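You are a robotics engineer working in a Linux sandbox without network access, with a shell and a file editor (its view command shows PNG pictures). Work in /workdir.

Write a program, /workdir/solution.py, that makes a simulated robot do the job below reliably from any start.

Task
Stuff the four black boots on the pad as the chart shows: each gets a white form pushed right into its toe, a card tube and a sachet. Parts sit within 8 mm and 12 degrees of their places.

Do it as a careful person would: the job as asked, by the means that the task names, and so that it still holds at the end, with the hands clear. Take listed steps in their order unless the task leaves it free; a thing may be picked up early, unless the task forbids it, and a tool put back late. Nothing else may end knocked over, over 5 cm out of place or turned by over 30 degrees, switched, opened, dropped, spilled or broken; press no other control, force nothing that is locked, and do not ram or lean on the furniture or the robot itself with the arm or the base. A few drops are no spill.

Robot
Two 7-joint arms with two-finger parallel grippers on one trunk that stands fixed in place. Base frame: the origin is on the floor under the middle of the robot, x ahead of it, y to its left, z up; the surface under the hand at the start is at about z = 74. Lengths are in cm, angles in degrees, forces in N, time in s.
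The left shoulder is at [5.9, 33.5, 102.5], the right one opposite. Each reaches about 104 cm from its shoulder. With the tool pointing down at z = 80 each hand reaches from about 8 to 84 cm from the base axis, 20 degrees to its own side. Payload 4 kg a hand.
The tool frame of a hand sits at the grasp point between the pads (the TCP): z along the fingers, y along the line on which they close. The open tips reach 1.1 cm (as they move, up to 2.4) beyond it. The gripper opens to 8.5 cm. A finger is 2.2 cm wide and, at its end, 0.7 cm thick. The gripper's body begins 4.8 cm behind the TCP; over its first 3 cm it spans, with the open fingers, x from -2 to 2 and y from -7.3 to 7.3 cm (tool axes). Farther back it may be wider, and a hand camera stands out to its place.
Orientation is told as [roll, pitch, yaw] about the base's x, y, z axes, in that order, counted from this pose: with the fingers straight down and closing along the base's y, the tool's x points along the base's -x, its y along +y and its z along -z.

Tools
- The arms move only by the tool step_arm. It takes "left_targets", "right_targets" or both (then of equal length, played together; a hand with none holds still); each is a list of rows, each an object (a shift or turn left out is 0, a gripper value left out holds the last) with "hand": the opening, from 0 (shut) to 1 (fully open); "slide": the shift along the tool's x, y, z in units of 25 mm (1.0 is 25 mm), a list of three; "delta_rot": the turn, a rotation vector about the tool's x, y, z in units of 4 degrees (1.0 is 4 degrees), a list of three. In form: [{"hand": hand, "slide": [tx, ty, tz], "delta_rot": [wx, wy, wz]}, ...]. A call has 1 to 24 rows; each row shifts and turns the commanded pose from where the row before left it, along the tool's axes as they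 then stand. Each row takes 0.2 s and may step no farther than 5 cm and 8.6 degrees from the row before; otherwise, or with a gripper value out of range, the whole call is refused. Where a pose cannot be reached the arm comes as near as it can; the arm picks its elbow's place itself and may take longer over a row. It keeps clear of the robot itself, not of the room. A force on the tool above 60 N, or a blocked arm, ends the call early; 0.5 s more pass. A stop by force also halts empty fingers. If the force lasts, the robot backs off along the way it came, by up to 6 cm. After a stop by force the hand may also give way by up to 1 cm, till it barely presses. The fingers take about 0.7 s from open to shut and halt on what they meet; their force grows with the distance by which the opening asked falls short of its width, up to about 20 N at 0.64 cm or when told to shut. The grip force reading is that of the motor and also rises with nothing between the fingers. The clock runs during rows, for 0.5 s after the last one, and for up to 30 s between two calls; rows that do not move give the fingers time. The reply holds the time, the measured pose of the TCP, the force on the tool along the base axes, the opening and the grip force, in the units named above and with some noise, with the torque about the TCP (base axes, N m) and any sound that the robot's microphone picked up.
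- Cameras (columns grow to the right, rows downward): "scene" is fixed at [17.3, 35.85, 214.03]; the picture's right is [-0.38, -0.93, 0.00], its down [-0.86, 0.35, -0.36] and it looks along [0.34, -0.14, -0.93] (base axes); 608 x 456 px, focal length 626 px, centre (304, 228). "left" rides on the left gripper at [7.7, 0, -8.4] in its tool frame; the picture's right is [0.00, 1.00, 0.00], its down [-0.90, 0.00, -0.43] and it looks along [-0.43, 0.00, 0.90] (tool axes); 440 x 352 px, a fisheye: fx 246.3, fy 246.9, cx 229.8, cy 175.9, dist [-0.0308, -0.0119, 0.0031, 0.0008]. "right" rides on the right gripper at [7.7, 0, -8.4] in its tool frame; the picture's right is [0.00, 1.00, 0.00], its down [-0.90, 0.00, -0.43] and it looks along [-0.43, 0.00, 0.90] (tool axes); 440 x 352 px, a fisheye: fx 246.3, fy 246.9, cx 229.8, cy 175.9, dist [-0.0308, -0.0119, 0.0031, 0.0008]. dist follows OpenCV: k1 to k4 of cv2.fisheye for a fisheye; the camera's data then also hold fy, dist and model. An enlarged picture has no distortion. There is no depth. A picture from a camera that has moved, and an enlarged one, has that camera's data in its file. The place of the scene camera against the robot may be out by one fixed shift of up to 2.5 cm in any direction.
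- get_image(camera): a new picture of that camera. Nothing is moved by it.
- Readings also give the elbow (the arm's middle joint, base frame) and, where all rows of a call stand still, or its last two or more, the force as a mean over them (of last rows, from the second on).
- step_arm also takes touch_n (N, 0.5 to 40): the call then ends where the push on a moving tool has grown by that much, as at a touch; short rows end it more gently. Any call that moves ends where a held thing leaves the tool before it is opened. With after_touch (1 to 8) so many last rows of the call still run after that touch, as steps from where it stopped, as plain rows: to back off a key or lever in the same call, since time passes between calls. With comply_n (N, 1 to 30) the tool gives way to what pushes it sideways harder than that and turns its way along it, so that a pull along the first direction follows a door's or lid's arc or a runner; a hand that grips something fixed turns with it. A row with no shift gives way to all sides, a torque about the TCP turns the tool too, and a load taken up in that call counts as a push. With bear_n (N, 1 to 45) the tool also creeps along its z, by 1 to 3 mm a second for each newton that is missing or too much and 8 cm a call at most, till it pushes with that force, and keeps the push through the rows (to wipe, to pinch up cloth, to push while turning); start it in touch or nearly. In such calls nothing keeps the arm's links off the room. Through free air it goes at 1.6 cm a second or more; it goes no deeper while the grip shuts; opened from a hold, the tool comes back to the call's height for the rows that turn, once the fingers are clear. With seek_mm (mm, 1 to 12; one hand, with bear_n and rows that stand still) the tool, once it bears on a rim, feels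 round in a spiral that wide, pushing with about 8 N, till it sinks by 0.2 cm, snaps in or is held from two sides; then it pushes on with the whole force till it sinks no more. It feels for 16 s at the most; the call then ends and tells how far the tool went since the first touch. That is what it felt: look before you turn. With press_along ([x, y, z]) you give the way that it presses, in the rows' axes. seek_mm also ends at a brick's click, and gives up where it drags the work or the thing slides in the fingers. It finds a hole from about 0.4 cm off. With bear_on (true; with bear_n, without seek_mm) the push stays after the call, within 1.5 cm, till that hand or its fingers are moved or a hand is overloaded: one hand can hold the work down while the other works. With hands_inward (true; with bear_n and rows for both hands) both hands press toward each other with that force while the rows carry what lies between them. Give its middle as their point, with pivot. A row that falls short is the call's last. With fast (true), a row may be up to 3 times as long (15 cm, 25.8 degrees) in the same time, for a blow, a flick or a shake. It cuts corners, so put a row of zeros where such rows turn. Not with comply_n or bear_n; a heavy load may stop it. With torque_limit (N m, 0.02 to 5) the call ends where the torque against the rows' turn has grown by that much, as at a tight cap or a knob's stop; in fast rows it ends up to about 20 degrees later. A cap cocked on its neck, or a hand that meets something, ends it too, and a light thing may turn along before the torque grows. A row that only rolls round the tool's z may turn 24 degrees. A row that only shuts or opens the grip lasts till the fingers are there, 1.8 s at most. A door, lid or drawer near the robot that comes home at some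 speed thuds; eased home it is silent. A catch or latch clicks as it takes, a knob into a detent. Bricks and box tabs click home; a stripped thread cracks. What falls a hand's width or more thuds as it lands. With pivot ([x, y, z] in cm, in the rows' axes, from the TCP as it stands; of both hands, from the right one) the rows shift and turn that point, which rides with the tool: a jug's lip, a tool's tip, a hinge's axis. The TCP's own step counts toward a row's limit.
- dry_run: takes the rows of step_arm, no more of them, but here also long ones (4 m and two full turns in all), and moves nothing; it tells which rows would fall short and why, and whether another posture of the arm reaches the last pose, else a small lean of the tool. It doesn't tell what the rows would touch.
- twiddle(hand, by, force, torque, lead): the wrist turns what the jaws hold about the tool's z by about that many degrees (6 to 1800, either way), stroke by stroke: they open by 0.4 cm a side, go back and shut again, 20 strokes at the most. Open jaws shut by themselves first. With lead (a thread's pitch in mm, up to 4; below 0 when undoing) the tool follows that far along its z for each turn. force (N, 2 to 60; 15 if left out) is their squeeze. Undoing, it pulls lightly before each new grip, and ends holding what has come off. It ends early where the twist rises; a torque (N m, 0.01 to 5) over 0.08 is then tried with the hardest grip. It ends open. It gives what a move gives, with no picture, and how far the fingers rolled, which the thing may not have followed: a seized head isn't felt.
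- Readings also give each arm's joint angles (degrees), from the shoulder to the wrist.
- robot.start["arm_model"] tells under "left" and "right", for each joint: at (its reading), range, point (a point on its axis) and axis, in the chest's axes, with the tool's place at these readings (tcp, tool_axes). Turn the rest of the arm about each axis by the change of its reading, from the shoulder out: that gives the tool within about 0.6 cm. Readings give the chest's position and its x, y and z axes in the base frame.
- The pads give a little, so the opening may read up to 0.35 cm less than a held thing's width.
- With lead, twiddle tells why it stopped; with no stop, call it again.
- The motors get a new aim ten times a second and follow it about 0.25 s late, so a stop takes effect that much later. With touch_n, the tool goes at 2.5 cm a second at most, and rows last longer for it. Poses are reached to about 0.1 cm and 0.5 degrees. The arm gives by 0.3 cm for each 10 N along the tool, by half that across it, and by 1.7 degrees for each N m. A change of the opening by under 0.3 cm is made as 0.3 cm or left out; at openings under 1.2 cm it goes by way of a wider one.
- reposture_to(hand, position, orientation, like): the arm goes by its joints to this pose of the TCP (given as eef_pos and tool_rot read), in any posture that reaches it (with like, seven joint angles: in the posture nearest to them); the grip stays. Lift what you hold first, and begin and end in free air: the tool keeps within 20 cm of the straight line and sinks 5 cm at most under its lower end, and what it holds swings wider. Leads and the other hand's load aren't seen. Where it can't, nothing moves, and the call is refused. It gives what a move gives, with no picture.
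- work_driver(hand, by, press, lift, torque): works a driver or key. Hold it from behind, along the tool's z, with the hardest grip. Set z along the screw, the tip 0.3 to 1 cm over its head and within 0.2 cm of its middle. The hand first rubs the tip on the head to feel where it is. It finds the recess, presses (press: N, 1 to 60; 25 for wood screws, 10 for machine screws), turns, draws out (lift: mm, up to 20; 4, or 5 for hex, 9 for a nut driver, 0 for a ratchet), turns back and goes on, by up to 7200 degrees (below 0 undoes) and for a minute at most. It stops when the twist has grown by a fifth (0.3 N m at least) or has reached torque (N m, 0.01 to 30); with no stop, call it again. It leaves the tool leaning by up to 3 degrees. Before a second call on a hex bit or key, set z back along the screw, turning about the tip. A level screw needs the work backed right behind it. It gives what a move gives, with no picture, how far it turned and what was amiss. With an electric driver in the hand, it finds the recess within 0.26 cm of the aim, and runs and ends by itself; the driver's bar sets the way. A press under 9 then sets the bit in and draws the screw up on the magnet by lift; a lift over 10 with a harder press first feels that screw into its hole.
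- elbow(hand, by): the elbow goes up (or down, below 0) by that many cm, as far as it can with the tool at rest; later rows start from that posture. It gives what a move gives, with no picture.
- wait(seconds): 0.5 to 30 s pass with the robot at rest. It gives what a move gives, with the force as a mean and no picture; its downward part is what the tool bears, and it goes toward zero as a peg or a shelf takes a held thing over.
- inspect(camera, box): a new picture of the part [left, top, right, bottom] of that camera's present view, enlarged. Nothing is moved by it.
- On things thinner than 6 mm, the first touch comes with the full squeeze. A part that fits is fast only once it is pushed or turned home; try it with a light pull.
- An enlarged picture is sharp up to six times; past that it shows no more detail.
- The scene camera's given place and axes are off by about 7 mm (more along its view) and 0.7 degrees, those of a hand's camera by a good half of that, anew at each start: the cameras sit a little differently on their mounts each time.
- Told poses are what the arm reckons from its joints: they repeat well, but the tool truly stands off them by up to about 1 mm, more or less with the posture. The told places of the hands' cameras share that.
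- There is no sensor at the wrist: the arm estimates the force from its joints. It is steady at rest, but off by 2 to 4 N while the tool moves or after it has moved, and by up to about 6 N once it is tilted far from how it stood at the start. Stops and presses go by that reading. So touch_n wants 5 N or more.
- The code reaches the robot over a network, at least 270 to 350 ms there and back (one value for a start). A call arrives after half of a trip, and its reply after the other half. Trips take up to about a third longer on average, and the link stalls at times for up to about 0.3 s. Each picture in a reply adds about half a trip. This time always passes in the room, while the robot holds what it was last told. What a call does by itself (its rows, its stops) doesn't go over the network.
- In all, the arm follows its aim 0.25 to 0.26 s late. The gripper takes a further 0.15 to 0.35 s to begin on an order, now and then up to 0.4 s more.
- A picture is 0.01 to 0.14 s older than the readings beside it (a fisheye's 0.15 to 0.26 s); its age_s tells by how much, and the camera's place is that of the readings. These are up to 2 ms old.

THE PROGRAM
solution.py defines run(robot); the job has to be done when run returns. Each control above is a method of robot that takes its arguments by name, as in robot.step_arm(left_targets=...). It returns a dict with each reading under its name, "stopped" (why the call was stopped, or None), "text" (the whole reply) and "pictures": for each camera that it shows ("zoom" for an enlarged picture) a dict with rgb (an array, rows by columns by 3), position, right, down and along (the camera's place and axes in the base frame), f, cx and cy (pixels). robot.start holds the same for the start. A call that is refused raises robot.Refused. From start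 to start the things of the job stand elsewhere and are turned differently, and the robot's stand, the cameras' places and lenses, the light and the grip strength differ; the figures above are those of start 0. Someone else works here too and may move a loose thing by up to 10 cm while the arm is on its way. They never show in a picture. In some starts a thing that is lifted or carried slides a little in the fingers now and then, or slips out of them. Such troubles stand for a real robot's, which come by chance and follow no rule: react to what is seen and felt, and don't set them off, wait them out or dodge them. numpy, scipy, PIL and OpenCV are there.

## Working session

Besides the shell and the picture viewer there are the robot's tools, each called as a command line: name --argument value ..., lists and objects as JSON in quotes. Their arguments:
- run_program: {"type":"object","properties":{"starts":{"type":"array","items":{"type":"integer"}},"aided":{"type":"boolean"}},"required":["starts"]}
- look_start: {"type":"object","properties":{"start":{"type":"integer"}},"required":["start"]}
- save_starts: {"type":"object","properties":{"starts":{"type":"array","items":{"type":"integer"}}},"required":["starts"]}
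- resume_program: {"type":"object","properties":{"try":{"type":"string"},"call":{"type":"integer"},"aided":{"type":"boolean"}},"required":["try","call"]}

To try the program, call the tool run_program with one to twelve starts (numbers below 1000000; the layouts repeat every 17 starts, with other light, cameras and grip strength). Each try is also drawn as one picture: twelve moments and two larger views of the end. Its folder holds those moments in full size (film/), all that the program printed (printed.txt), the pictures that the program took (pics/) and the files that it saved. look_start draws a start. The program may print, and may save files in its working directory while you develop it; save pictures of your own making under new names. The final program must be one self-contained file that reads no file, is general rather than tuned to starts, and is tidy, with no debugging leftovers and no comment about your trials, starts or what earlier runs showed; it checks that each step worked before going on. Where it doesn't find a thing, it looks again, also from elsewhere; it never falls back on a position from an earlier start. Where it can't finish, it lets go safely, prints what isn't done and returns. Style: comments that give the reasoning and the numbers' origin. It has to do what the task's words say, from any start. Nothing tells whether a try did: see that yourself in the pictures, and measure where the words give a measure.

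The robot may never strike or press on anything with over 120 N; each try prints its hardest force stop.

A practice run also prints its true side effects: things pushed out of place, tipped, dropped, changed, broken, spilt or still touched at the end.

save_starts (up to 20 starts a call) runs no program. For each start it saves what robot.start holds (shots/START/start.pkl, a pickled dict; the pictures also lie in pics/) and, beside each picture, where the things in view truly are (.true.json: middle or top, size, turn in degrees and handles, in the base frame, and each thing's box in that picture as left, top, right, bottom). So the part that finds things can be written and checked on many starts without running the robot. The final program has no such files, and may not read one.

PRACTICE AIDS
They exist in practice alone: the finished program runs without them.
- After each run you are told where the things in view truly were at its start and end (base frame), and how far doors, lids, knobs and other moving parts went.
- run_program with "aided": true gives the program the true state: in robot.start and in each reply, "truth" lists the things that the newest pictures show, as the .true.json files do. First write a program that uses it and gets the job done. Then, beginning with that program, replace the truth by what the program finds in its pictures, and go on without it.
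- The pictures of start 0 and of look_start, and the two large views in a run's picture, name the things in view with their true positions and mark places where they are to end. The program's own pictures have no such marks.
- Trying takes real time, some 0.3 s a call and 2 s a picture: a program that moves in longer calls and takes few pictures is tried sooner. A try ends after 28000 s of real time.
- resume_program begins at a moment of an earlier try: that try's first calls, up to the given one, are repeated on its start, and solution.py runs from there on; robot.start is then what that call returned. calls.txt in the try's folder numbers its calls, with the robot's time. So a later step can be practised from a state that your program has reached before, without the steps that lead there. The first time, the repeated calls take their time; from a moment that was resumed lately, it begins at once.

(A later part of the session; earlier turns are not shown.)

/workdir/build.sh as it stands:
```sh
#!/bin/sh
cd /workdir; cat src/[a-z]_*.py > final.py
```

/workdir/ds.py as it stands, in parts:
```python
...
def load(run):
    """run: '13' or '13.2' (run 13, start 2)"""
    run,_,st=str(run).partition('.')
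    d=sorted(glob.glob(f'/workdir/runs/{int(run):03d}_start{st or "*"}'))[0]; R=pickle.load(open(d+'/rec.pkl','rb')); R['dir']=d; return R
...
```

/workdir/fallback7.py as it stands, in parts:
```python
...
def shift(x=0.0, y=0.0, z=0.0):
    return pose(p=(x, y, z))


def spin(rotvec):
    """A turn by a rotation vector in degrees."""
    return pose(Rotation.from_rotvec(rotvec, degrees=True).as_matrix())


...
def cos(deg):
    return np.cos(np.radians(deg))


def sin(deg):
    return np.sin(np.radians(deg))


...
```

View /workdir/v/b.png

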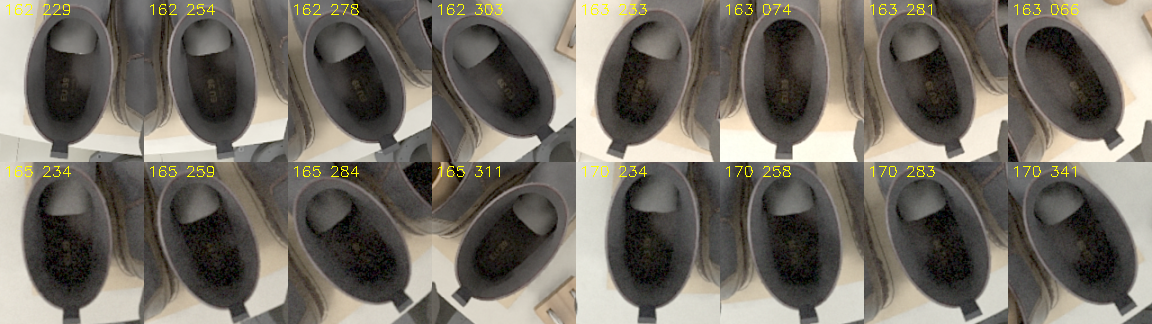

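```bash
cd /workdir; sed -n 1,32p solution.py; sed -n 945,1076p solution.py; sed -n 1720,1825p solution.py
```

```text
"""Stuff four boots: a form into each toe, a card tube on each heel, a sachet down each tube.

Everything is found in the hand cameras' pictures, by fitting the things' outlines to the edges there. Each step
looks, acts on what it sees and looks again, until the look shows that it is done; so a slip, a miss or a thing
that has been moved only costs another round. Units: cm, degrees, N.

From the top down: poses, the hand's outline, an arm, pictures, the things' shapes, the things, grips, the job.
"""
import contextlib
import copy
import itertools
from typing import NamedTuple

import cv2
import numpy as np
from scipy.interpolate import PchipInterpolator
from scipy.ndimage import gaussian_filter, map_coordinates
from scipy.optimize import least_squares
from scipy.spatial.transform import Rotation

TABLE = 74.0  # the height of its top, as told
X, Y, Z = np.eye(3)
YAWS = sorted(range(-165, 181, 15), key=abs)  # the least turn comes first and so wins a tie


class Trouble(Exception):
    """A step did not work out."""


class Lost(Trouble):
    """A step cannot be done, so trying again is of no use."""

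    standing = turned(resting(0), range(0, 180, 12))
    fallen = [standing]
    middle, apart = (0, 0, 2), 8
    hull = np.array(list(itertools.product(np.linspace(-6.8, 6.8, 9), np.linspace(-4.3, 4.3, 6), (0, 2.2))))
    hint, sure = 0.6, 0.47

    def sachets(self, view):
        """The sachets in the slots: a slot with none shows dark wood."""
        pixels = view.project(put(self.pose, [[(x + d, y, 2.4) for d in (-0.8, 0, 0.8)] for x, y in SLOTS]))
        tone = view.sample(pixels).mean(1)
        filled = (tone[:, 2] - tone[:, 0] > -14) & (tone[:, 1] > 130) & view.shows(pixels).all(1)  # not brown, not dark
        sachets = [Sachet(self.pose @ shift(x, y, 0.45)) for (x, y), there in zip(SLOTS, filled) if there]
        for sachet in sachets:
            sachet.racked = True
        return sachets


class Chart(Thing):
    shape = staticmethod(lambda eye: CHART)
    standing = turned(resting(0), range(-18, 19, 3))
    middle, apart = (4, 0, 7), 20
    hint, sure = 0.5, 0.6

    def confirm(self, views):
        """Its last line of print may draw the search 2 cm off."""
        return self.refit(views, 2.5) and self.refit(views)

    def columns(self):
        steps = np.array([(x + 1.5, y, 3 + 1.73 * x) for x in np.arange(0, 15, 1.5) for y in np.arange(-19.5, 20, 3)])
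        return np.insert(put(self.pose, steps), 2, 2, 1)


HEEL = shift(-8.33, 0, 77.85) @ spin(1.65 * Y)  # a tube's place in a boot: the insole slopes forward a little


def tongue_height(x):
    """The top of a form's tongue sinks as the form slides down from the heel into the toe."""
    return np.interp(x, (-10.2, -8.8, -6.5, -3.9), (87.7, 87.15, 86.4, 85.95))


class Boot(Thing):
    shape = staticmethod(lambda eye: MOUTH)
    standing = turned(np.eye(4), range(-30, 31, 15))
    middle, apart = (-6.85, 0, 91), 8
    hull = np.array(list(itertools.product((-13, 0, 13), (-5, 5), (75, 85))))
    hint = 0.55

    def __init__(self, M):
        super().__init__(M)
        self.mark = None  # the pose in which it is found, and has to end
        self.tube = self.insole = None  # the tube in it, and the picture of the insole through that while it is empty
        self.served, self.nudges = False, 0  # whether a sachet has been let go over it, and how often it was righted
        self.flaw = None

    def columns(self):
        # x, radius and top of the shaft, the pull tab and the vamp
        own = np.array([(-6.6, 3.9, 90.9), (-9.3, 3.3, 91.3), (-3.9, 3.3, 91.3), (-11.5, 1.5, 91.4), (-13, 0.8, 94.1),
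                        (1, 4.7, 85), (6, 5, 82), (9, 4.5, 81)])
        return np.c_[put(self.pose, own[:, :1] * X)[:, :2], own[:, 1:]]

    def sharpen(self, view):
        """Against a light ground the piping shows its outer edge, against a dark one its inner edge or both."""
        light = view.sample(view.project(put(self.pose, boot_rim(0.7, 1)[:, :1]))).mean((1, 2)) > 145
        edges = np.vstack([boot_rim(0.08, 1)[light], boot_rim(-0.09, 1)[~light], boot_rim(0.18, -1)[~light], TAB])
        self.pose = fit(lambda eye: edges, [view], self.pose, (0.3, 0.3, 0, 0, 0, 2), shift(*self.centre))[0]

    def form_at(self, x, z, pitch):
        """A form's pose with its rear lower corners at x, z in the boot's frame, nose down by pitch."""
        return self.pose @ shift(x, 0, z) @ spin(pitch * Y) @ shift(*-FORM_FOOT)

    def is_choked(self, view):
        """Whether a form sticks in the shaft. Its walls then show at the sides, which are else dark lining."""
        sides = list(itertools.product(np.arange(-8, -4, 0.1), (-2.45, -2.3, -2.15, 2.15, 2.3, 2.45), [91]))
        tone = view.sample(view.project(put(self.pose, sides))).mean(-1)
        return tone.max() > 125  # the lining is under 100, pulp over 150

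    def stuck_form(self, views):
        """The form that sticks in the shaft: it has its tip on the insole at some pitch, or is wedged higher up."""
        views = [copy.copy(view) for view in views]
        for view in views:
            view.tone = np.maximum(view.tone, 110)  # this blots out the boot's own edges
        stands = [(-7.5, 77.5 + 0.15 * pitch, pitch) for pitch in range(30, 100, 10)] + [(-9, 92, 62), (-9.5, 95, 62)]
        M, score = max((fit(lambda eye: FORM_ARCH, views, M, (0.8, 0.8, 0.8, 6, 5, 12),
                            pose(self.pose[:3, :3], put(M, (-4, 0, 4))))
                        for M in itertools.starmap(self.form_at, stands)), key=lambda result: result[1])
        require(score > 0.55, "what sticks in the boot cannot be made out")
        return Form(M)

    def tongue(self, view):
        """The x of a form's rear edge in the boot, a step from dark to light along its middle; or None."""
        x = np.arange(-11.5, -2.4, 0.05)
        line = np.c_[x, 0 * x, tongue_height(x)]
        lines = put(self.pose, [line + y * Y for y in (-0.8, -0.4, 0, 0.4, 0.8)])
        tone = view.sample(view.project(lines)).mean((0, 2))
        step = tone[12:] - tone[:-12]  # white pulp against the lining makes 60 or more, the insole's print under 20
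        return np.average(x[6:-6], weights=np.maximum(step - 0.8 * step.max(), 0)) if step.max() > 35 else None

    def see_tube(self, view):
        """The tube whose upper end shows in the boot, or None."""
        for height in (0, 0.8):  # it may have come down on its sachet
            guess = shift(z=height) @ self.pose @ HEEL
            M, score = fit(lambda eye: TUBE_END, [view], guess, (1.6, 0.8, 0.4, 0, 0, 0), self.pose)
            if score > 0.68:  # halfway between a tube's end (0.87) and the seams of an empty boot (0.5)
                return Tube(M)

    def has_sachet(self, zoom):
        """Deep in the tube a sachet is no brighter than the insole's print, so the empty tube's picture is kept."""
        steps = np.linspace(-1.7, 1.7, 69)
        grid = put(self.pose @ HEEL, np.stack(np.meshgrid(steps, steps, [0]), -1)[:, :, 0])
        insole = gaussian_filter(zoom.sample(zoom.project(grid)).mean(-1), 2)
        if self.insole is None:
            self.insole = insole
        # Grain alone leaves a correlation of over 0.86; a sachet hides so much of the print that it falls below 0.77.
        same = cv2.matchTemplate(self.insole, insole[8:-8, 8:-8], cv2.TM_CCOEFF_NORMED).max()
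        return same < (0.87 if self.served else 0.8)

    def sachet_lean(self, zoom):
        """How far the sachet's top is from the tube's axis, as a vector; None under 6 mm, which makes 7 degrees.

        Its top seam is a step from light to dark, of over a third of the insole's tone. Each tone has to hold for
        1.5 mm, which the lines of the insole's print do not.
        """
        along, across = np.meshgrid(np.linspace(-1.6, 1.6, 31), np.arange(0.45, 1.81, 0.05))
        ways = [self.tube.pose @ spin(yaw * Z) for yaw in range(0, 360, 4)]
        strips = np.array([put(M, np.stack([along, across, 5 + 0 * along], -1)) for M in ways])
        tone = gaussian_filter(zoom.sample(zoom.project(strips)).mean(-1), (0, 0.6, 1))
        bands = np.stack([tone[:, :-2], tone[:, 1:-1], tone[:, 2:]])
        steps = np.percentile(bands.min(0)[:, :-6] - bands.mean(0)[:, 6:], 15, axis=2) / np.percentile(tone, 20)
        way, row = np.unravel_index(steps.argmax(), steps.shape)
        return across[row + 4, 0] * ways[way][:3, 1] if steps.max() > 0.32 else None


        self.carry(arm, arm.pose[2, 3] < place[2, 3] + 1.2)  # it may have slid down in the fingers by this much
        arm.let_go()
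        arm.move(up(4, arm.aim), step=1.2)

    # ------------------------------------------------------------ step 4: the sachet

    def sachet_step(self, boot):
        if not self.tube_step(boot):
            return False
        zoom = self.working.zoom(put(boot.tube.pose, 4.5 * Z))
        if not boot.has_sachet(zoom):
            self.bring_sachet(boot)
        elif (aside := boot.sachet_lean(zoom)) is not None and boot.nudges < 4:
            self.right_sachet(boot, aside)
        else:
            high = boot.tube.pose[2, 3] > HEEL[2, 3] + 0.6
            boot.flaw = "its tube stands high" if high else None if aside is None else "its sachet leans"
            return True

    def right_sachet(self, boot, aside):
        """Stand up a sachet that leans on the wall, by moving the tube until its hollow takes one of the edges.

        The tube goes to and fro along the sachet's width, within its play in the boot. It rises as it goes, which
        keeps the sachet's corner from sticking and draws its top up. It stays 2 mm back, where it props that edge.
        """
        stroke = [(0, 0.15), (0.95, 2.8), (1.15, 0.15), (0.4, 0.15), (-0.15, 2.8), (-0.2, 0.15)]  # ahead and up
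        if boot.nudges and norm(aside) > 1.2:  # it may be wedged from wall to wall, and would slide out under that
            stroke = [(0, 0.1), (0.4, 1.4), (0.3, 0.1), (0.8, 1.4), (0.7, 0.1), (1.2, 1.4), (1.1, 0.1),
                      (0.5, 0.1), (0.1, 1.4), (0.2, 0.1), (-0.3, 1.4), (-0.2, 0.1)]
        boot.nudges += 1
        width = unit(np.cross(aside, Z))
        corners = np.array(stroke) @ (width * np.sign(width @ boot.pose[:3, 0]), Z)
        self.shift_tube(boot, np.vstack([np.linspace(a, b, 60 // len(stroke)) for a, b in zip(corners, corners[1:])]))

    def bring_sachet(self, boot):
        if not self.at_hand(Sachet):
            rack = self.known(Rack)[0]
            view = self.look_at(rack.centre, 26, [self.right])
            self.find_again(rack, view)
            self.loose += rack.sachets(view)
        # Those that have been dropped come last, when the others are out of their way, and each gets two tries in turn.
        sachets = sorted(self.known(Sachet), key=lambda sachet: -sachet.score)
        sachets = [sachet for sachet in sachets if sachet.racked] or [sachets[len(self.tried) // 2 % len(sachets)]]
        lies = abs(sachets[0].pose[2, 1]) > 0.5
        # Let go with its width along the boot and its edge at the front wall, which slopes under it, it slides
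        # down in the wall's hollow and stays upright. Held by its edges it goes less deep, and may have to lean.
        top = put(boot.tube.pose, TUBE_LONG * Z)
        ways = [(1.5, lean) for lean in (0, -8, -16)] if lies else [(2.5, 0)]
        goals = [(abs((yaw + 90) % 180 - 90) / 10 - lean / 4,
                  flat(*top, heading(boot.pose) + yaw) @ spin(lean * X) @ shift(z=-depth))
                 for yaw in YAWS for depth, lean in ways]
        arm, sachet, drop = self.plan(sachets, EDGE_GRIPS if lies else FACE_GRIPS, goals, (7, 7), 0.1)
        # On the way to its faces the camera sees only a sachet's edge, so the rack is the landmark.
        landmark = self.known(Rack)[0] if sachet.racked else sachet if lies else None
        self.approach(arm, sachet, lambda M: up(6, M), landmark)
        self.take(arm, sachet, 6)
        self.carry(arm, arm.travel(up(5, drop), then=[drop]))
        tube = boot.see_tube(arm.look().behind(put(arm.pose @ sachet.in_hand, sachet.hull)))
        require(tube or drop[2, 2] > -cos(20), "the tube is not where it was")  # fingers that come aslant hide it
        drop = shift(*(put((tube or boot.tube).pose, TUBE_LONG * Z) - top) * (1, 1, 0)) @ drop
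        self.carry(arm, arm.move(up(4.5, drop), step=1))
        self.carry(arm, arm.move(drop, shift(*0.14 * boot.pose[:3, 0]) @ drop, step=0.4, touch_n=6))
        arm.let_go()
        boot.served = True
        arm.move(up(5, arm.aim), step=1.5)

    # ------------------------------------------------------------ the whole

    def persist(self, step, *boot):
        """A step looks, and acts on what it sees. It is repeated until the look shows that it is done."""
        troubles, self.tried = 0, []
        for _ in range(16):
            self.sought = None
            try:
                if step(*boot):
                    return True
            except self.mishaps as trouble:
                print(f"Trouble: {trouble}.")
                troubles += 1
                with contextlib.suppress(*self.mishaps):
                    self.recover()
                if troubles == 5 or isinstance(trouble, Lost):
                    break
        return False

    def run(self):
        undone = []
        if not self.persist(self.take_stock):
            undone.append("all of it: the boots were not found")
        boots = [] if undone else list(self.boots)
        # The sachets come twice: the second round is a last look at each boot, its tube and its sachet.
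        for name, step, order in (("form", self.form_step, 1), ("tube", self.tube_step, 1),
                                  ("sachet", self.sachet_step, -1), ("last check", self.sachet_step, 1)):
            # A boot that fails gets another go after the others: what was in the way may be gone by then.
            for boot in [boot for boot in boots[::order] if not self.persist(step, boot)]:
                if not self.persist(step, boot):
                    undone.append(f"boot {self.boots.index(boot) + 1} from the left, from the {name} on")
                    boots.remove(boot)
        undone += [f"boot {self.boots.index(boot) + 1} from the left, {boot.flaw}" for boot in boots if boot.flaw]
        with contextlib.suppress(*self.mishaps):
            self.working.park()
        print("Not done: " + "; ".join(undone) + "." if undone else "Done: each boot has its form, tube and sachet.")


def run(robot):
    Job(robot).run()
```

```bash
cd /workdir; ls; ls v | head -80; ls runs/084_start160 runs/084_start160/film
```

```text
__pycache__
aided.py
ba.py
build.sh
cands.pkl
cases.pkl
charts.pkl
cl.npz
dev.py
drops.py
ds.py
ed1.py
ed2.py
ed3.py
edlib.py
elb.pkl
exp1.py
exp2.py
exp3.py
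exp4.py
exp5.py
exp6.py
exp7.py
exp8.py
exp9.py
fallback1.py
fallback2.py
fallback3.py
fallback4.py
fallback5.py
fallback6.py
fallback7.py
fallback7_candidate.py
final.py
final44.py
final_064.py
flat.pkl
formS.npy
formfit.py
formfit2.py
formfit3.py
formfit4.py
formp.npy
formset.pkl
fs.py
geo.py
grid.py
hyp.npy
inject.py
inject2.py
lay.py
leans.pkl
leans2.pkl
leans2_old.pkl
lg.sh
lib.py
lying.npy
mkforms.py
mont.py
moved.py
pics
plan1.py
plan2.py
plan3.py
plan4.py
ps.py
racks.pkl
reach.py
rec.py
rect.py
rect2.py
ribs.npy
rumout.pkl
rumset.pkl
runs
scan.pkl
scan.py
sdf.npy
shapefit.py
shots
sift.pkl
solution.py
src
src_old17
src_old27
src_old30
src_old36
src_old44
src_old45
src_old51
src_old55
src_old64
src_old68
src_old75
src_old83
start0
steep.pkl
stub.py
stub_moved.py
t.py
t1.py
t10.py
t11.py
t12.py
t13.py
t14.py
t15.py
t16.py
t17.py
t18.py
t19.py
t2.py
t20.py
t21.py
t22.py
t23.py
t24.py
t25.py
t26.py
t27.py
t28.py
t29.py
t3.py
t30.py
t31.py
t32.py
t33.py
t34.py
t35.py
t36.py
t37.py
t38.py
t39.py
t4.py
t40.py
t41.py
t42.py
t43.py
t44.py
t45.py
t46.py
t47.py
t48.py
t49.py
t5.py
t50.py
t51.py
t52.py
t53.py
t54.py
t55.py
t56.py
t57.py
t58.py
t59.py
t6.py
t60.py
t61.py
t62.py
t63.py
t64.py
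t65.py
t66.py
t67.py
t68.py
t69.py
t7.py
t70.py
t71.py
t72.py
t73.py
t74.py
t75.py
t76.py
t77.py
t78.py
t79.py
t8.py
t80.py
t81.py
t82.py
t83.py
t84.py
t85.py
t86.py
t87.py
t88.log
t88.py
t89.py
t9.py
t90.py
t91.py
t92.py
t93.py
t94.py
t95.py
t96.py
t97.py
t97b.log
t98.py
tabfit.py
tones.pkl
v
vis.py
zooms.pkl
zs.py
a.png
b.png
b.txt
f.txt
m0.png
m1.png
m2.png
o1.txt
o2.txt
r.txt
r_p1.png
r_p2.png
r_p3.png
r_p4.png
s0.png
section_raw.png
t.txt
runs/084_start160:
calls.txt
film
film.png
pics
printed.txt
solution.py

runs/084_start160/film:
00_0s.png
01_38s.png
02_67s.png
03_119s.png
04_158s.png
05_229s.png
06_290s.png
07_402s.png
08_501s.png
09_692s.png
10_810s.png
11_939s.png
```

View /workdir/runs/084_start160/film.png

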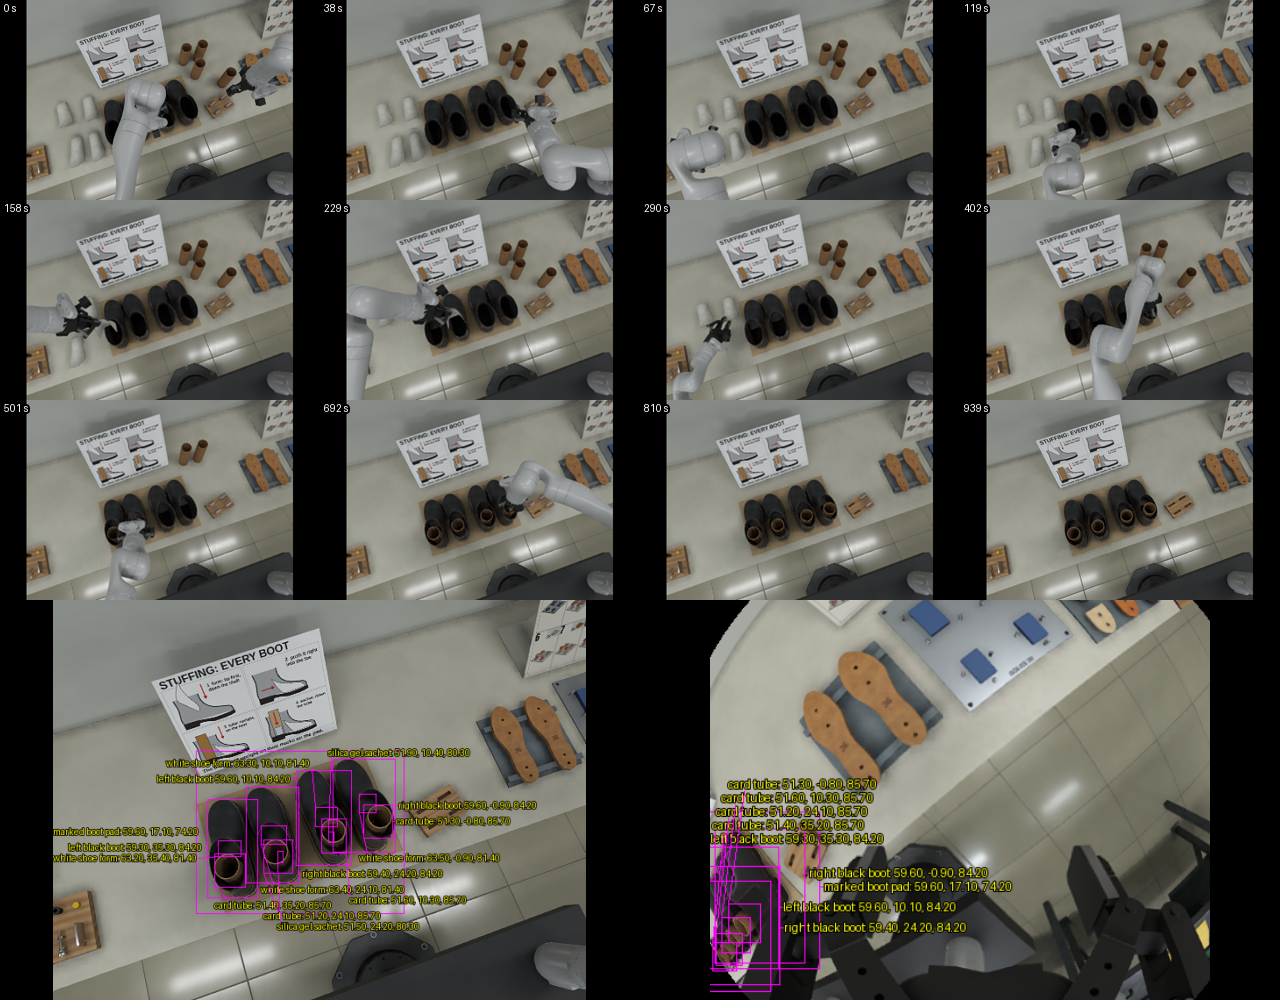

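```bash
cd /workdir; cat > meas84.py <<'E'
import numpy as np
D={
159:([(53.1,34.9,1),(53.4,23.7,1),(53.8,9.7,2),(54.1,-1.5,2)],[(56.9,35.0,2),(57.4,23.8,3),(57.5,9.7,3),(58.2,-1.3,4)],[(45.1,34.7),(45.5,9.6),(45.2,23.4),(45.9,-1.7)],[(46.3,-1.7,-178)]),
160:([(59.3,35.3,0),(59.4,24.2,0),(59.6,10.1,1),(59.6,-.9,-1)],[(63.2,35.4,1),(63.4,24.1,2),(63.3,10.1,2),(63.5,-.9,0)],[(51.4,35.2),(51.2,24.1),(51.6,10.3),(51.3,-.8)],[(51.5,-.9,160),(51.5,24.2,-3),(51.9,10.4,-179)]),
161:([(57.1,39.7,0),(57.2,28.7,-1),(57.2,14.5,0),(57.2,3.5,-1)],[(61.2,28.6,1),(61.1,39.6,0),(61.1,14.6,-1),(61.2,3.4,0)],[(49.2,39.6),(48.9,28.7),(49.2,3.6),(48.9,14.8)],[(49.6,3.6,179),(49.3,28.8,172),(49.2,14.8,179)]),
162:([(53.0,39.9,3),(53.5,28.8,3),(54.2,14.8,3),(54.6,3.6,3)],[(58.5,3.7,3),(57.9,14.9,4)],[(45.0,39.6),(46.3,14.5),(45.4,28.3),(46.5,3.1)],[(46.9,3.2,-177)]),
163:([(47.1,44.7,0),(47.2,33.5,0),(47.1,19.5,0),(47.1,8.3,0)],[(51.0,33.4,2),(51.0,19.4,0),(51.0,8.3,1)],[(38.9,44.7),(39.0,8.4),(39.2,33.6),(39.4,19.6)],[(39.4,8.4,-179)]),
164:([(55.0,34.8,0),(54.9,23.5,0),(54.9,9.5,0),(54.9,-1.7,0)],[(58.9,23.5,2),(58.8,34.7,-1),(58.7,9.7,-1),(58.8,-1.8,2)],[(46.8,-2.0),(46.8,23.4),(46.8,35.0),(47.2,9.6)],[(47.1,-2.0,-178)]),
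165:([(46.0,30.5,0),(46.0,19.3,0),(46.1,5.3,0),(46.1,-5.6,-2)],[(50.1,-5.7,-1)],[(38.1,30.6),(38.1,19.4),(38.4,5.3),(38.1,-5.5)],[(38.5,-5.4,177)]),
166:([(64.4,38.6,-6),(63.3,27.4,-5),(62.0,13.5,-6),(60.9,2.3,-6)],[(68.3,38.3,-8),(67.1,27.0,-5),(64.8,1.9,-5),(65.8,13.2,-7)],[(56.3,39.7),(55.4,28.2),(52.9,3.0),(54.1,14.2)],[(53.3,3.0,177),(54.4,14.3,175)]),
167:([(48.7,45.3,-1),(48.7,34.1,0),(48.7,20.0,0),(48.7,8.8,1)],[(52.5,45.3,-2),(52.6,33.9,2),(52.6,20.1,0),(52.6,8.8,2)],[(40.6,45.6),(40.6,8.6),(40.5,20.2),(40.4,34.1)],[(41.0,8.8,-179),(40.7,34.0,-177),(40.8,20.0,-3)]),
168:([(50.8,40.6,1),(50.9,29.4,0),(51.1,15.4,0),(51.2,4.2,0)],[(54.8,29.4,1),(54.7,40.7,-1),(54.9,15.5,-1),(55.3,4.5,1)],[(42.9,40.5),(43.2,15.5),(43.0,29.1),(43.2,4.1)],[(43.6,4.1,-178)]),
169:([(64.6,39.4,-2),(64.6,28.0,0),(64.6,14.0,0),(64.6,2.9,0)],[(68.5,39.2,-1),(68.5,27.9,2),(68.5,2.8,1),(68.5,14.1,-1)],[(56.5,40.0),(56.6,14.0),(56.3,28.0),(56.5,2.9)],[(56.9,2.9,-180)]),
170:([(62.2,34.8,0),(62.2,23.7,-1),(62.1,9.6,-1),(62.2,-1.5,-1)],[(66.0,9.6,-2),(66.2,-1.7,1)],[(54.1,35.0),(54.2,9.8),(53.9,23.7),(54.5,-1.5)],[(54.8,-1.5,179)]),
}
def rel(B,p):
    b=min(B,key=lambda b:abs(b[1]-p[1])); a=np.radians(b[2]); d=np.subtract(p[:2],b[:2])
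    return np.array([d[0]*np.cos(a)+d[1]*np.sin(a),-d[0]*np.sin(a)+d[1]*np.cos(a)]), ((p[2]-b[2]+90)%180-90 if len(p)>2 else 0)
for s,(B,F,T,S) in D.items():
    f=[rel(B,p) for p in F]; t=[rel(B,p) for p in T]; c=[rel(B,p) for p in S]
    print(s,'form x',[round(float(r[0][0]),1) for r in f],'tube off %.1f'%max(np.hypot(r[0][0]+8.1,r[0][1]) for r in t),'sachet off %.1f'%max(np.hypot(r[0][0]+8.15,r[0][1]) for r in c),'turn',max(abs(r[1]) for r in c))
E
python meas84.py; grep -n "" runs/084_start160/calls.txt | sed -n 355,400p | cut -c1-220
```

```text
159 form x [3.8, 4.0, 3.7, 4.1] tube off 0.3 sachet off 0.4 turn 0
160 form x [3.9, 4.0, 3.7, 3.9] tube off 0.4 sachet off 0.6 turn 19
161 form x [4.0, 4.0, 3.9, 4.0] tube off 0.4 sachet off 0.6 turn 7
162 form x [3.9, 3.7] tube off 0.2 sachet off 0.4 turn 0
163 form x [3.8, 3.9, 3.9] tube off 0.4 sachet off 0.5 turn 1
164 form x [4.0, 3.8, 3.8, 3.9] tube off 0.4 sachet off 0.5 turn 2
165 form x [4.0] tube off 0.4 sachet off 0.6 turn 1
166 form x [3.9, 3.8, 3.9, 3.8] tube off 0.3 sachet off 0.5 turn 3
167 form x [3.8, 3.9, 3.9, 3.9] tube off 0.2 sachet off 0.5 turn 3
168 form x [3.9, 3.9, 3.8, 4.1] tube off 0.4 sachet off 0.6 turn 2
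169 form x [3.9, 3.9, 3.9, 3.9] tube off 0.3 sachet off 0.5 turn 0
170 form x [3.9, 4.0] tube off 0.4 sachet off 0.8 turn 0
355:355 722.1 s step_arm
356:356 723.1 s step_arm
357:357 724.5 s step_arm
358:358 726.9 s step_arm
359:359 727.2 s dry_run
360:360 730.2 s step_arm
361:361 730.5 s get_image
362:362 731.2 s inspect
363:363 732.5 s dry_run
364:364 735.4 s step_arm
365:365 737.9 s step_arm
366:366 739.3 s step_arm
367:367 740.2 s step_arm
368:368 745.9 s step_arm
369:369 751.5 s step_arm
370:370 752.9 s step_arm
371:371 753.9 s step_arm
372:372 755.3 s step_arm
373:373 756.9 s step_arm
374:374 757.2 s dry_run
375:375 760.2 s step_arm
376:376 760.5 s get_image
377:377 761.2 s inspect
378:378 761.8 s dry_run
379:379 763.9 s step_arm
380:380 764.2 s get_image
381:381 764.9 s inspect
382:382 765.6 s dry_run
383:383 769.2 s step_arm
384:384 771.2 s step_arm
385:385 771.5 s get_image
386:386 772.9 s step_arm
387:387 776.1 s step_arm
388:388 777.7 s step_arm
389:389 779.5 s step_arm
390:390 779.8 s dry_run
391:391 785.0 s step_arm
392:392 785.4 s get_image
393:393 786.6 s step_arm
394:394 790.0 s step_arm
395:395 791.4 s step_arm
396:396 793.0 s step_arm
397:397 793.4 s dry_run
398:398 797.1 s step_arm
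399:399 797.5 s get_image
400:400 798.1 s inspect
```

```bash
cd /workdir; sed -n 1652,1722p solution.py; cat >> meas84.py <<'E'
T_=np.array([rel(B,p)[0] for s,(B,F,T,S) in D.items() for p in T]); print(np.round(T_[:,0]+8.1,2).reshape(-1,4)); print(T_.mean(0),T_.std(0))
for s,(B,F,T,S) in D.items():
    for p in S:
        t=min(T,key=lambda t:abs(t[1]-p[1])); print(s,np.round(rel(B,p)[0]+(8.1,0),2),np.round(np.subtract(p[:2],t),2))
E
python meas84.py | tail -34
```

```text
    # ------------------------------------------------------------ step 3: the tube

    def tube_step(self, boot):
        if perched := [tube for tube in self.at_hand(Tube) if tube.centre[2] > 87]:  # it hides the boots that it is on
            return self.lay_out(perched)
        boot.tube = boot.see_tube(self.inspect(boot))
        if not self.on_mark(boot):
            return False
        if boot.tube is None:
            self.bring_tube(boot)
        elif norm((boot.tube.pose - boot.pose @ HEEL)[:2, 3]) > 0.45:
            self.shift_tube(boot)
        else:
            return True

    @staticmethod
    def heel_goals(boot):
        return [(0, boot.pose @ HEEL @ spin(yaw * Z)) for yaw in YAWS]

    def bring_tube(self, boot):
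        tubes = self.known(Tube)
        try:
            arm, tube, place = self.plan(tubes, TUBE_GRIPS, self.heel_goals(boot), (12, 19), 0.8)
        except Lost:
            return self.lay_out(tubes)
        self.approach(arm, tube, lambda M: up(5, M), tube)
        self.take(arm, tube, 4)
        # It comes to the heel from over the toe: the table's edge is close behind the heels, and a tube rolls.
        above = up(19, place)
        self.carry(arm, arm.travel(arm.within_reach(shift(*12 * boot.pose[:3, 0]) @ above), then=[above, place]))
        self.carry(arm, arm.move(above, step=3))
        self.check_hold(arm, boot, (0.4, 0.15, 0.4, 0, 4, 0), 0.6)
        self.stand_tube(arm, boot, [18.5 * Z, 15 * Z])

    def lay_out(self, tubes):
        """A tube that cannot go straight to a boot is taken as it can be, and stood or else laid down in the open."""
        lying = resting(TUBE_OUT + 0.2, 0, -90) @ shift(z=-8)
        places = [self.pad @ shift(x, y) for x in range(0, 21, 4) for y in range(-46, -33, 4)]
        room = self.columns(tubes[0]) + (0, 0, 0, 99)
        place = max(places, key=lambda M: clearance([up(5, M @ lying)], Tube.hull, room, self.wall) - M[0, 3] / 20)
        goals = [(dislike, place @ rest @ spin(yaw * Z))
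                 for dislike, rest in ((0, resting(0.1)), (2, lying)) for yaw in YAWS]
        arm, tube, goal = self.plan(tubes, TUBE_GRIPS + WAIST_GRIPS, goals, (8, 8), 0.3)
        self.approach(arm, tube, lambda M: up(7, M), tube)
        self.take(arm, tube, 8)
        self.carry(arm, arm.travel(up(4, goal), then=[goal]))
        arm.move(goal, step=0.5, touch_n=7)
        arm.let_go()
        arm.move(up(6, arm.aim), step=1)
        self.rummage(place[:3, 3], Tube)

    def shift_tube(self, boot, by_way_of=(0.2 * Z,)):
        """Lift the tube just off the insole and stand it on its place anew."""
        tube = boot.tube
        arm, _, place = self.plan([tube], TUBE_GRIPS, self.heel_goals(boot), (5, 5), 0.8)
        require(arm.travel(up(4, tube.pose @ tube.grip.pose), 7.5, [tube.pose @ tube.grip.pose]), "the arm was stopped")
        self.take(arm, tube, 0.2)
        self.stand_tube(arm, boot, by_way_of)

    def stand_tube(self, arm, boot, by_way_of):
        """Lead the held tube through these offsets from its place on the heel, and put it down under the last."""
        held, goal = arm.aim @ arm.load.in_hand, boot.pose @ HEEL
        square = spin(np.degrees(np.cross(held[:3, 2], goal[:3, 2])))
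        place = shift(*goal[:3, 3]) @ square @ shift(*-held[:3, 3]) @ arm.aim
        self.carry(arm, arm.move(*[shift(*offset) @ place for offset in by_way_of], step=1.5))
        place = shift(*by_way_of[-1][:2]) @ place
        arm.move(up(0.05, place), step=0.5, touch_n=7)
        self.carry(arm, arm.pose[2, 3] < place[2, 3] + 1.2)  # it may have slid down in the fingers by this much
        arm.let_go()
        arm.move(up(4, arm.aim), step=1.2)
169 form x [3.9, 3.9, 3.9, 3.9] tube off 0.3 sachet off 0.5 turn 0
170 form x [3.9, 4.0] tube off 0.4 sachet off 0.8 turn 0
[[ 0.1  -0.2  -0.1  -0.1 ]
 [ 0.2  -0.1   0.1  -0.2 ]
 [ 0.2  -0.2   0.1  -0.2 ]
 [ 0.1   0.2  -0.02 -0.02]
 [-0.1  -0.    0.1   0.4 ]
 [-0.   -0.   -0.1   0.4 ]
 [ 0.2   0.2   0.4   0.1 ]
 [-0.07  0.16  0.07  0.17]
 [-0.   -0.   -0.1  -0.2 ]
 [ 0.2   0.2   0.2   0.1 ]
 [-0.02  0.1  -0.2   0.  ]
 [-0.    0.2  -0.2   0.4 ]]
[-8.04858834  0.01866053] [0.16807162 0.14847922]
159 [0.3  0.07] [0.4 0. ]
160 [ 0.   -0.14] [ 0.2 -0.1]
160 [0.2 0. ] [0.3 0.1]
160 [0.41 0.43] [0.3 0.1]
161 [ 0.5  -0.03] [0.4 0. ]
161 [ 0.2  -0.04] [0.4 0.1]
161 [0.1 0.3] [0.3 0. ]
162 [0.39 0.  ] [0.4 0.1]
163 [0.4 0.1] [0.4 0. ]
164 [ 0.3 -0.3] [0.3 0. ]
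165 [ 0.5  -0.07] [0.4 0.1]
166 [ 0.47 -0.1 ] [0.4 0. ]
166 [0.46 0.  ] [0.3 0.1]
167 [0.4  0.13] [0.4 0.2]
167 [ 0.1 -0.1] [ 0.3 -0.1]
167 [0.2 0. ] [ 0.3 -0.2]
168 [ 0.5 -0.1] [0.4 0. ]
169 [0.4 0. ] [0.4 0. ]
170 [ 0.7  -0.13] [0.3 0. ]
```

```bash
cd /workdir; f=$(ls shots/0/pics/*scene*.true.json shots/0/*.true.json 2>/dev/null | head -1); echo $f; python -c "
import json,sys
d=json.load(open('$f'))
for t in (d if isinstance(d,list) else d.get('things',d))[:40]: print(json.dumps(t)[:260])
"; ls runs/084_start170/pics/*zoom*.png; grep -c . runs/084_start170/calls.txt
```

```text
shots/0/pics/000_scene.true.json
{"name": "marked boot pad", "centre": [62.2, 16.5, 74.2], "size": [50.0, 31.0, 0.4], "yaw": -90.0, "tilt": 0, "foot_top_z": [74.0, 74.4], "box": [196, 158, 440, 346]}
{"name": "left black boot", "centre": [62.1, 34.7, 84.2], "size": [26.9, 10.3, 19.7], "yaw": 0.0, "tilt": 0, "foot_top_z": [74.4, 94.1], "box": [212, 217, 273, 327]}
{"name": "right black boot", "centre": [62.1, 23.5, 84.2], "size": [26.9, 10.3, 19.7], "yaw": 0.0, "tilt": 0, "foot_top_z": [74.4, 94.1], "box": [255, 202, 320, 309]}
{"name": "left black boot", "centre": [62.1, 9.5, 84.2], "size": [26.9, 10.3, 19.7], "yaw": 0.0, "tilt": 0, "foot_top_z": [74.4, 94.1], "box": [312, 181, 347, 256]}
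{"name": "right black boot", "centre": [62.1, -1.7, 84.2], "size": [26.9, 10.3, 19.7], "yaw": 0.0, "tilt": 0, "foot_top_z": [74.4, 94.1], "box": [402, 212, 431, 261]}
{"name": "white shoe form", "centre": [50.1, 48.1, 78.9], "size": [15.5, 6.9, 10.0], "yaw": 3.0, "tilt": 3, "foot_top_z": [73.4, 84.3], "box": [183, 308, 227, 373]}
{"name": "card tube", "centre": [60.7, -14.5, 82.0], "size": [5.6, 5.6, 16.0], "yaw": 77.0, "tilt": 0, "foot_top_z": [74.0, 90.0], "box": [426, 168, 463, 219]}
{"name": "silica gel sachet", "centre": [44.3, -16.7, 77.1], "size": [4.0, 0.8, 5.2], "yaw": -89.0, "tilt": 0, "foot_top_z": [74.5, 79.7], "box": [470, 254, 490, 267]}
{"name": "white shoe form", "centre": [50.6, 61.2, 78.9], "size": [15.5, 6.9, 10.0], "yaw": -5.0, "tilt": 3, "foot_top_z": [73.4, 84.3], "box": [130, 326, 167, 395]}
{"name": "card tube", "centre": [70.3, -31.4, 82.0], "size": [5.6, 5.6, 16.0], "yaw": -39.0, "tilt": 0, "foot_top_z": [74.0, 90.0], "box": [469, 109, 511, 163]}
{"name": "silica gel sachet", "centre": [44.4, -23.9, 77.1], "size": [4.0, 0.8, 5.2], "yaw": -89.0, "tilt": 0, "foot_top_z": [74.5, 79.7], "box": [498, 243, 517, 256]}
{"name": "white shoe form", "centre": [69.2, 47.6, 78.9], "size": [15.5, 6.9, 10.0], "yaw": -1.0, "tilt": 3, "foot_top_z": [73.4, 84.3], "box": [163, 234, 201, 291]}
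{"name": "card tube", "centre": [71.9, -14.5, 82.0], "size": [5.6, 5.6, 16.0], "yaw": 111.0, "tilt": 0, "foot_top_z": [74.0, 90.0], "box": [406, 127, 441, 180]}
{"name": "silica gel sachet", "centre": [49.3, -16.6, 77.1], "size": [4.0, 0.8, 5.2], "yaw": -89.0, "tilt": 0, "foot_top_z": [74.5, 79.7], "box": [460, 235, 479, 248]}
{"name": "white shoe form", "centre": [79.7, 59.1, 78.9], "size": [15.5, 6.9, 10.0], "yaw": 7.0, "tilt": 3, "foot_top_z": [73.4, 84.3], "box": [101, 214, 143, 267]}
{"name": "card tube", "centre": [94.4, -15.7, 82.0], "size": [5.6, 5.6, 16.0], "yaw": 95.0, "tilt": 0, "foot_top_z": [74.0, 90.0], "box": [374, 50, 403, 107]}
runs/084_start170/pics/372_zoom.png
runs/084_start170/pics/396_zoom.png
runs/084_start170/pics/400_zoom.png
runs/084_start170/pics/424_zoom.png
runs/084_start170/pics/428_zoom.png
runs/084_start170/pics/448_zoom.png
runs/084_start170/pics/464_zoom.png
runs/084_start170/pics/468_zoom.png
runs/084_start170/pics/488_zoom.png
runs/084_start170/pics/492_zoom.png
runs/084_start170/pics/496_zoom.png
runs/084_start170/pics/500_zoom.png
runs/084_start170/pics/504_zoom.png
457
```

View /workdir/start0/pics/000_scene.png

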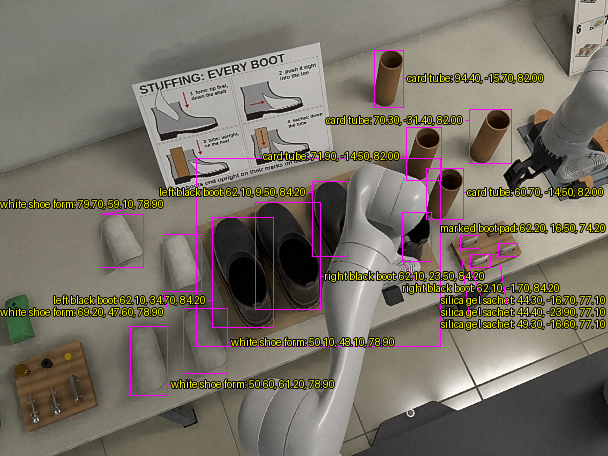

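```bash
cd /workdir; grep -n "HEEL" src/*.py | cut -c1-200; grep -rn -i "heel\b" src_old17/*.py dev.py lib.py aided.py geo.py 2>/dev/null | cut -c1-220 | head -20; ls pics | head; python -c "
import cv2
im=cv2.imread('v/section_raw.png'); print(im.shape)"
```

```text
src/f_things.py:144:HEEL = shift(-8.33, 0, 77.85) @ spin(1.65 * Y)  # a tube's place in a boot: the insole slopes forward a little
src/f_things.py:212:            guess = shift(z=height) @ self.pose @ HEEL
src/f_things.py:220:        grid = put(self.pose @ HEEL, np.stack(np.meshgrid(steps, steps, [0]), -1)[:, :, 0])
src/h_job.py:470:        elif norm((boot.tube.pose - boot.pose @ HEEL)[:2, 3]) > 0.45:
src/h_job.py:477:        return [(0, boot.pose @ HEEL @ spin(yaw * Z)) for yaw in YAWS]
src/h_job.py:521:        held, goal = arm.aim @ arm.load.in_hand, boot.pose @ HEEL
src/h_job.py:542:            high = boot.tube.pose[2, 3] > HEEL[2, 3] + 0.6
src_old17/f_things.py:99:    """The top of a form's tongue sinks as the form slides down from the heel into the toe."""
src_old17/g_job.py:25:HEEL = shift(-8.15, 0, 77.85)  # a tube's place in a boot
src_old17/g_job.py:256:        M, score = fit(lambda eye: TUBE_END, [view], boot.pose @ HEEL, (0, 0, 0.5, 5, 6, 0), boot.pose @ HEEL)
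src_old17/g_job.py:261:        goal, room, plans = boot.pose @ HEEL, self.columns(), []
src_old17/g_job.py:280:        place = pose(p=put(boot.pose @ HEEL, (0, 0, 0))) @ pose(np.eye(3)) @ spin(self.upright(held)) @ shift(*-held[:3, 3]) @ place
geo.py:4:HEEL=np.array([(-12.9,76),(-12.9,77.85),(-13.2,80),(-12.9,82),(-12.45,85),(-12.3,87),(-12.45,88.5),(-12.85,91.35)])
geo.py:10:    a=np.interp(Z,HEEL[:,1],HEEL[:,0]); b=np.interp(Z,FRONT[:,1],FRONT[:,0])
geo.py:46:    """tool-frame points (s forward, lateral, d up) with the tips at X,Z, leaning phi toward the heel"""
geo.py:59:        for c in (HEEL,FRONT,SOLE,np.array([(-13,91),(-13.2,94.1)])): cv2.polylines(im,[f(c)],False,(0,0,0),2)
(1100, 1500, 3)
```

View /workdir/v/section_raw.png

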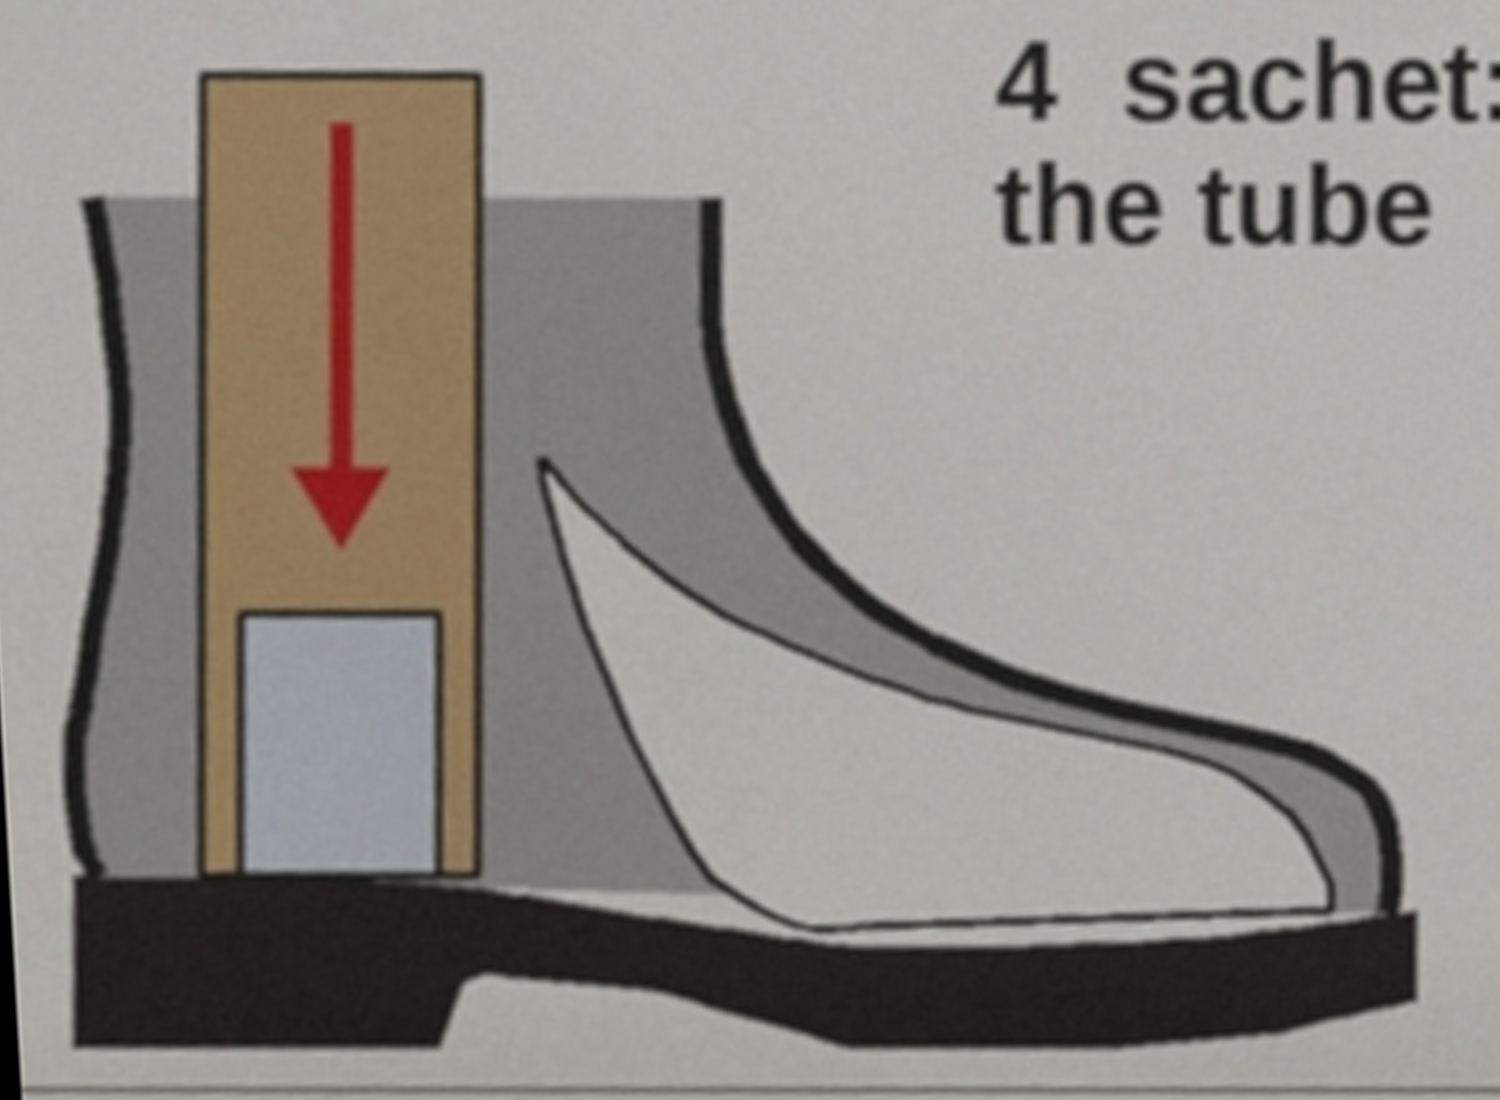

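```bash
cd /workdir; python - <<'E'
p='src/f_things.py'; s=open(p).read()
old="HEEL = shift(-8.33, 0, 77.85) @ spin(1.65 * Y)  # a tube's place in a boot: the insole slopes forward a little\n"
new=("# Where a tube is stood in a boot; the insole slopes forward a little. The chart has the middles of tube and sachet\n"
     "# 8.1 behind the boot's. The sachet stands at the front wall, 3 mm ahead, so the tube goes back by half of that.\n"
     "HEEL = shift(-8.48, 0, 77.85) @ spin(1.65 * Y)\n")
assert s.count(old)==1
open(p,'w').write(s.replace(old,new))
E
./build.sh; diff final.py fallback7.py; python -m py_compile final.py && cp final.py solution.py; awk 'length>120' solution.py | wc -l
```

```text
977,979c977
< # Where a tube is stood in a boot; the insole slopes forward a little. The chart has the middles of tube and sachet
< # 8.1 behind the boot's. The sachet stands at the front wall, 3 mm ahead, so the tube goes back by half of that.
< HEEL = shift(-8.48, 0, 77.85) @ spin(1.65 * Y)
---
> HEEL = shift(-8.33, 0, 77.85) @ spin(1.65 * Y)  # a tube's place in a boot: the insole slopes forward a little
0
```

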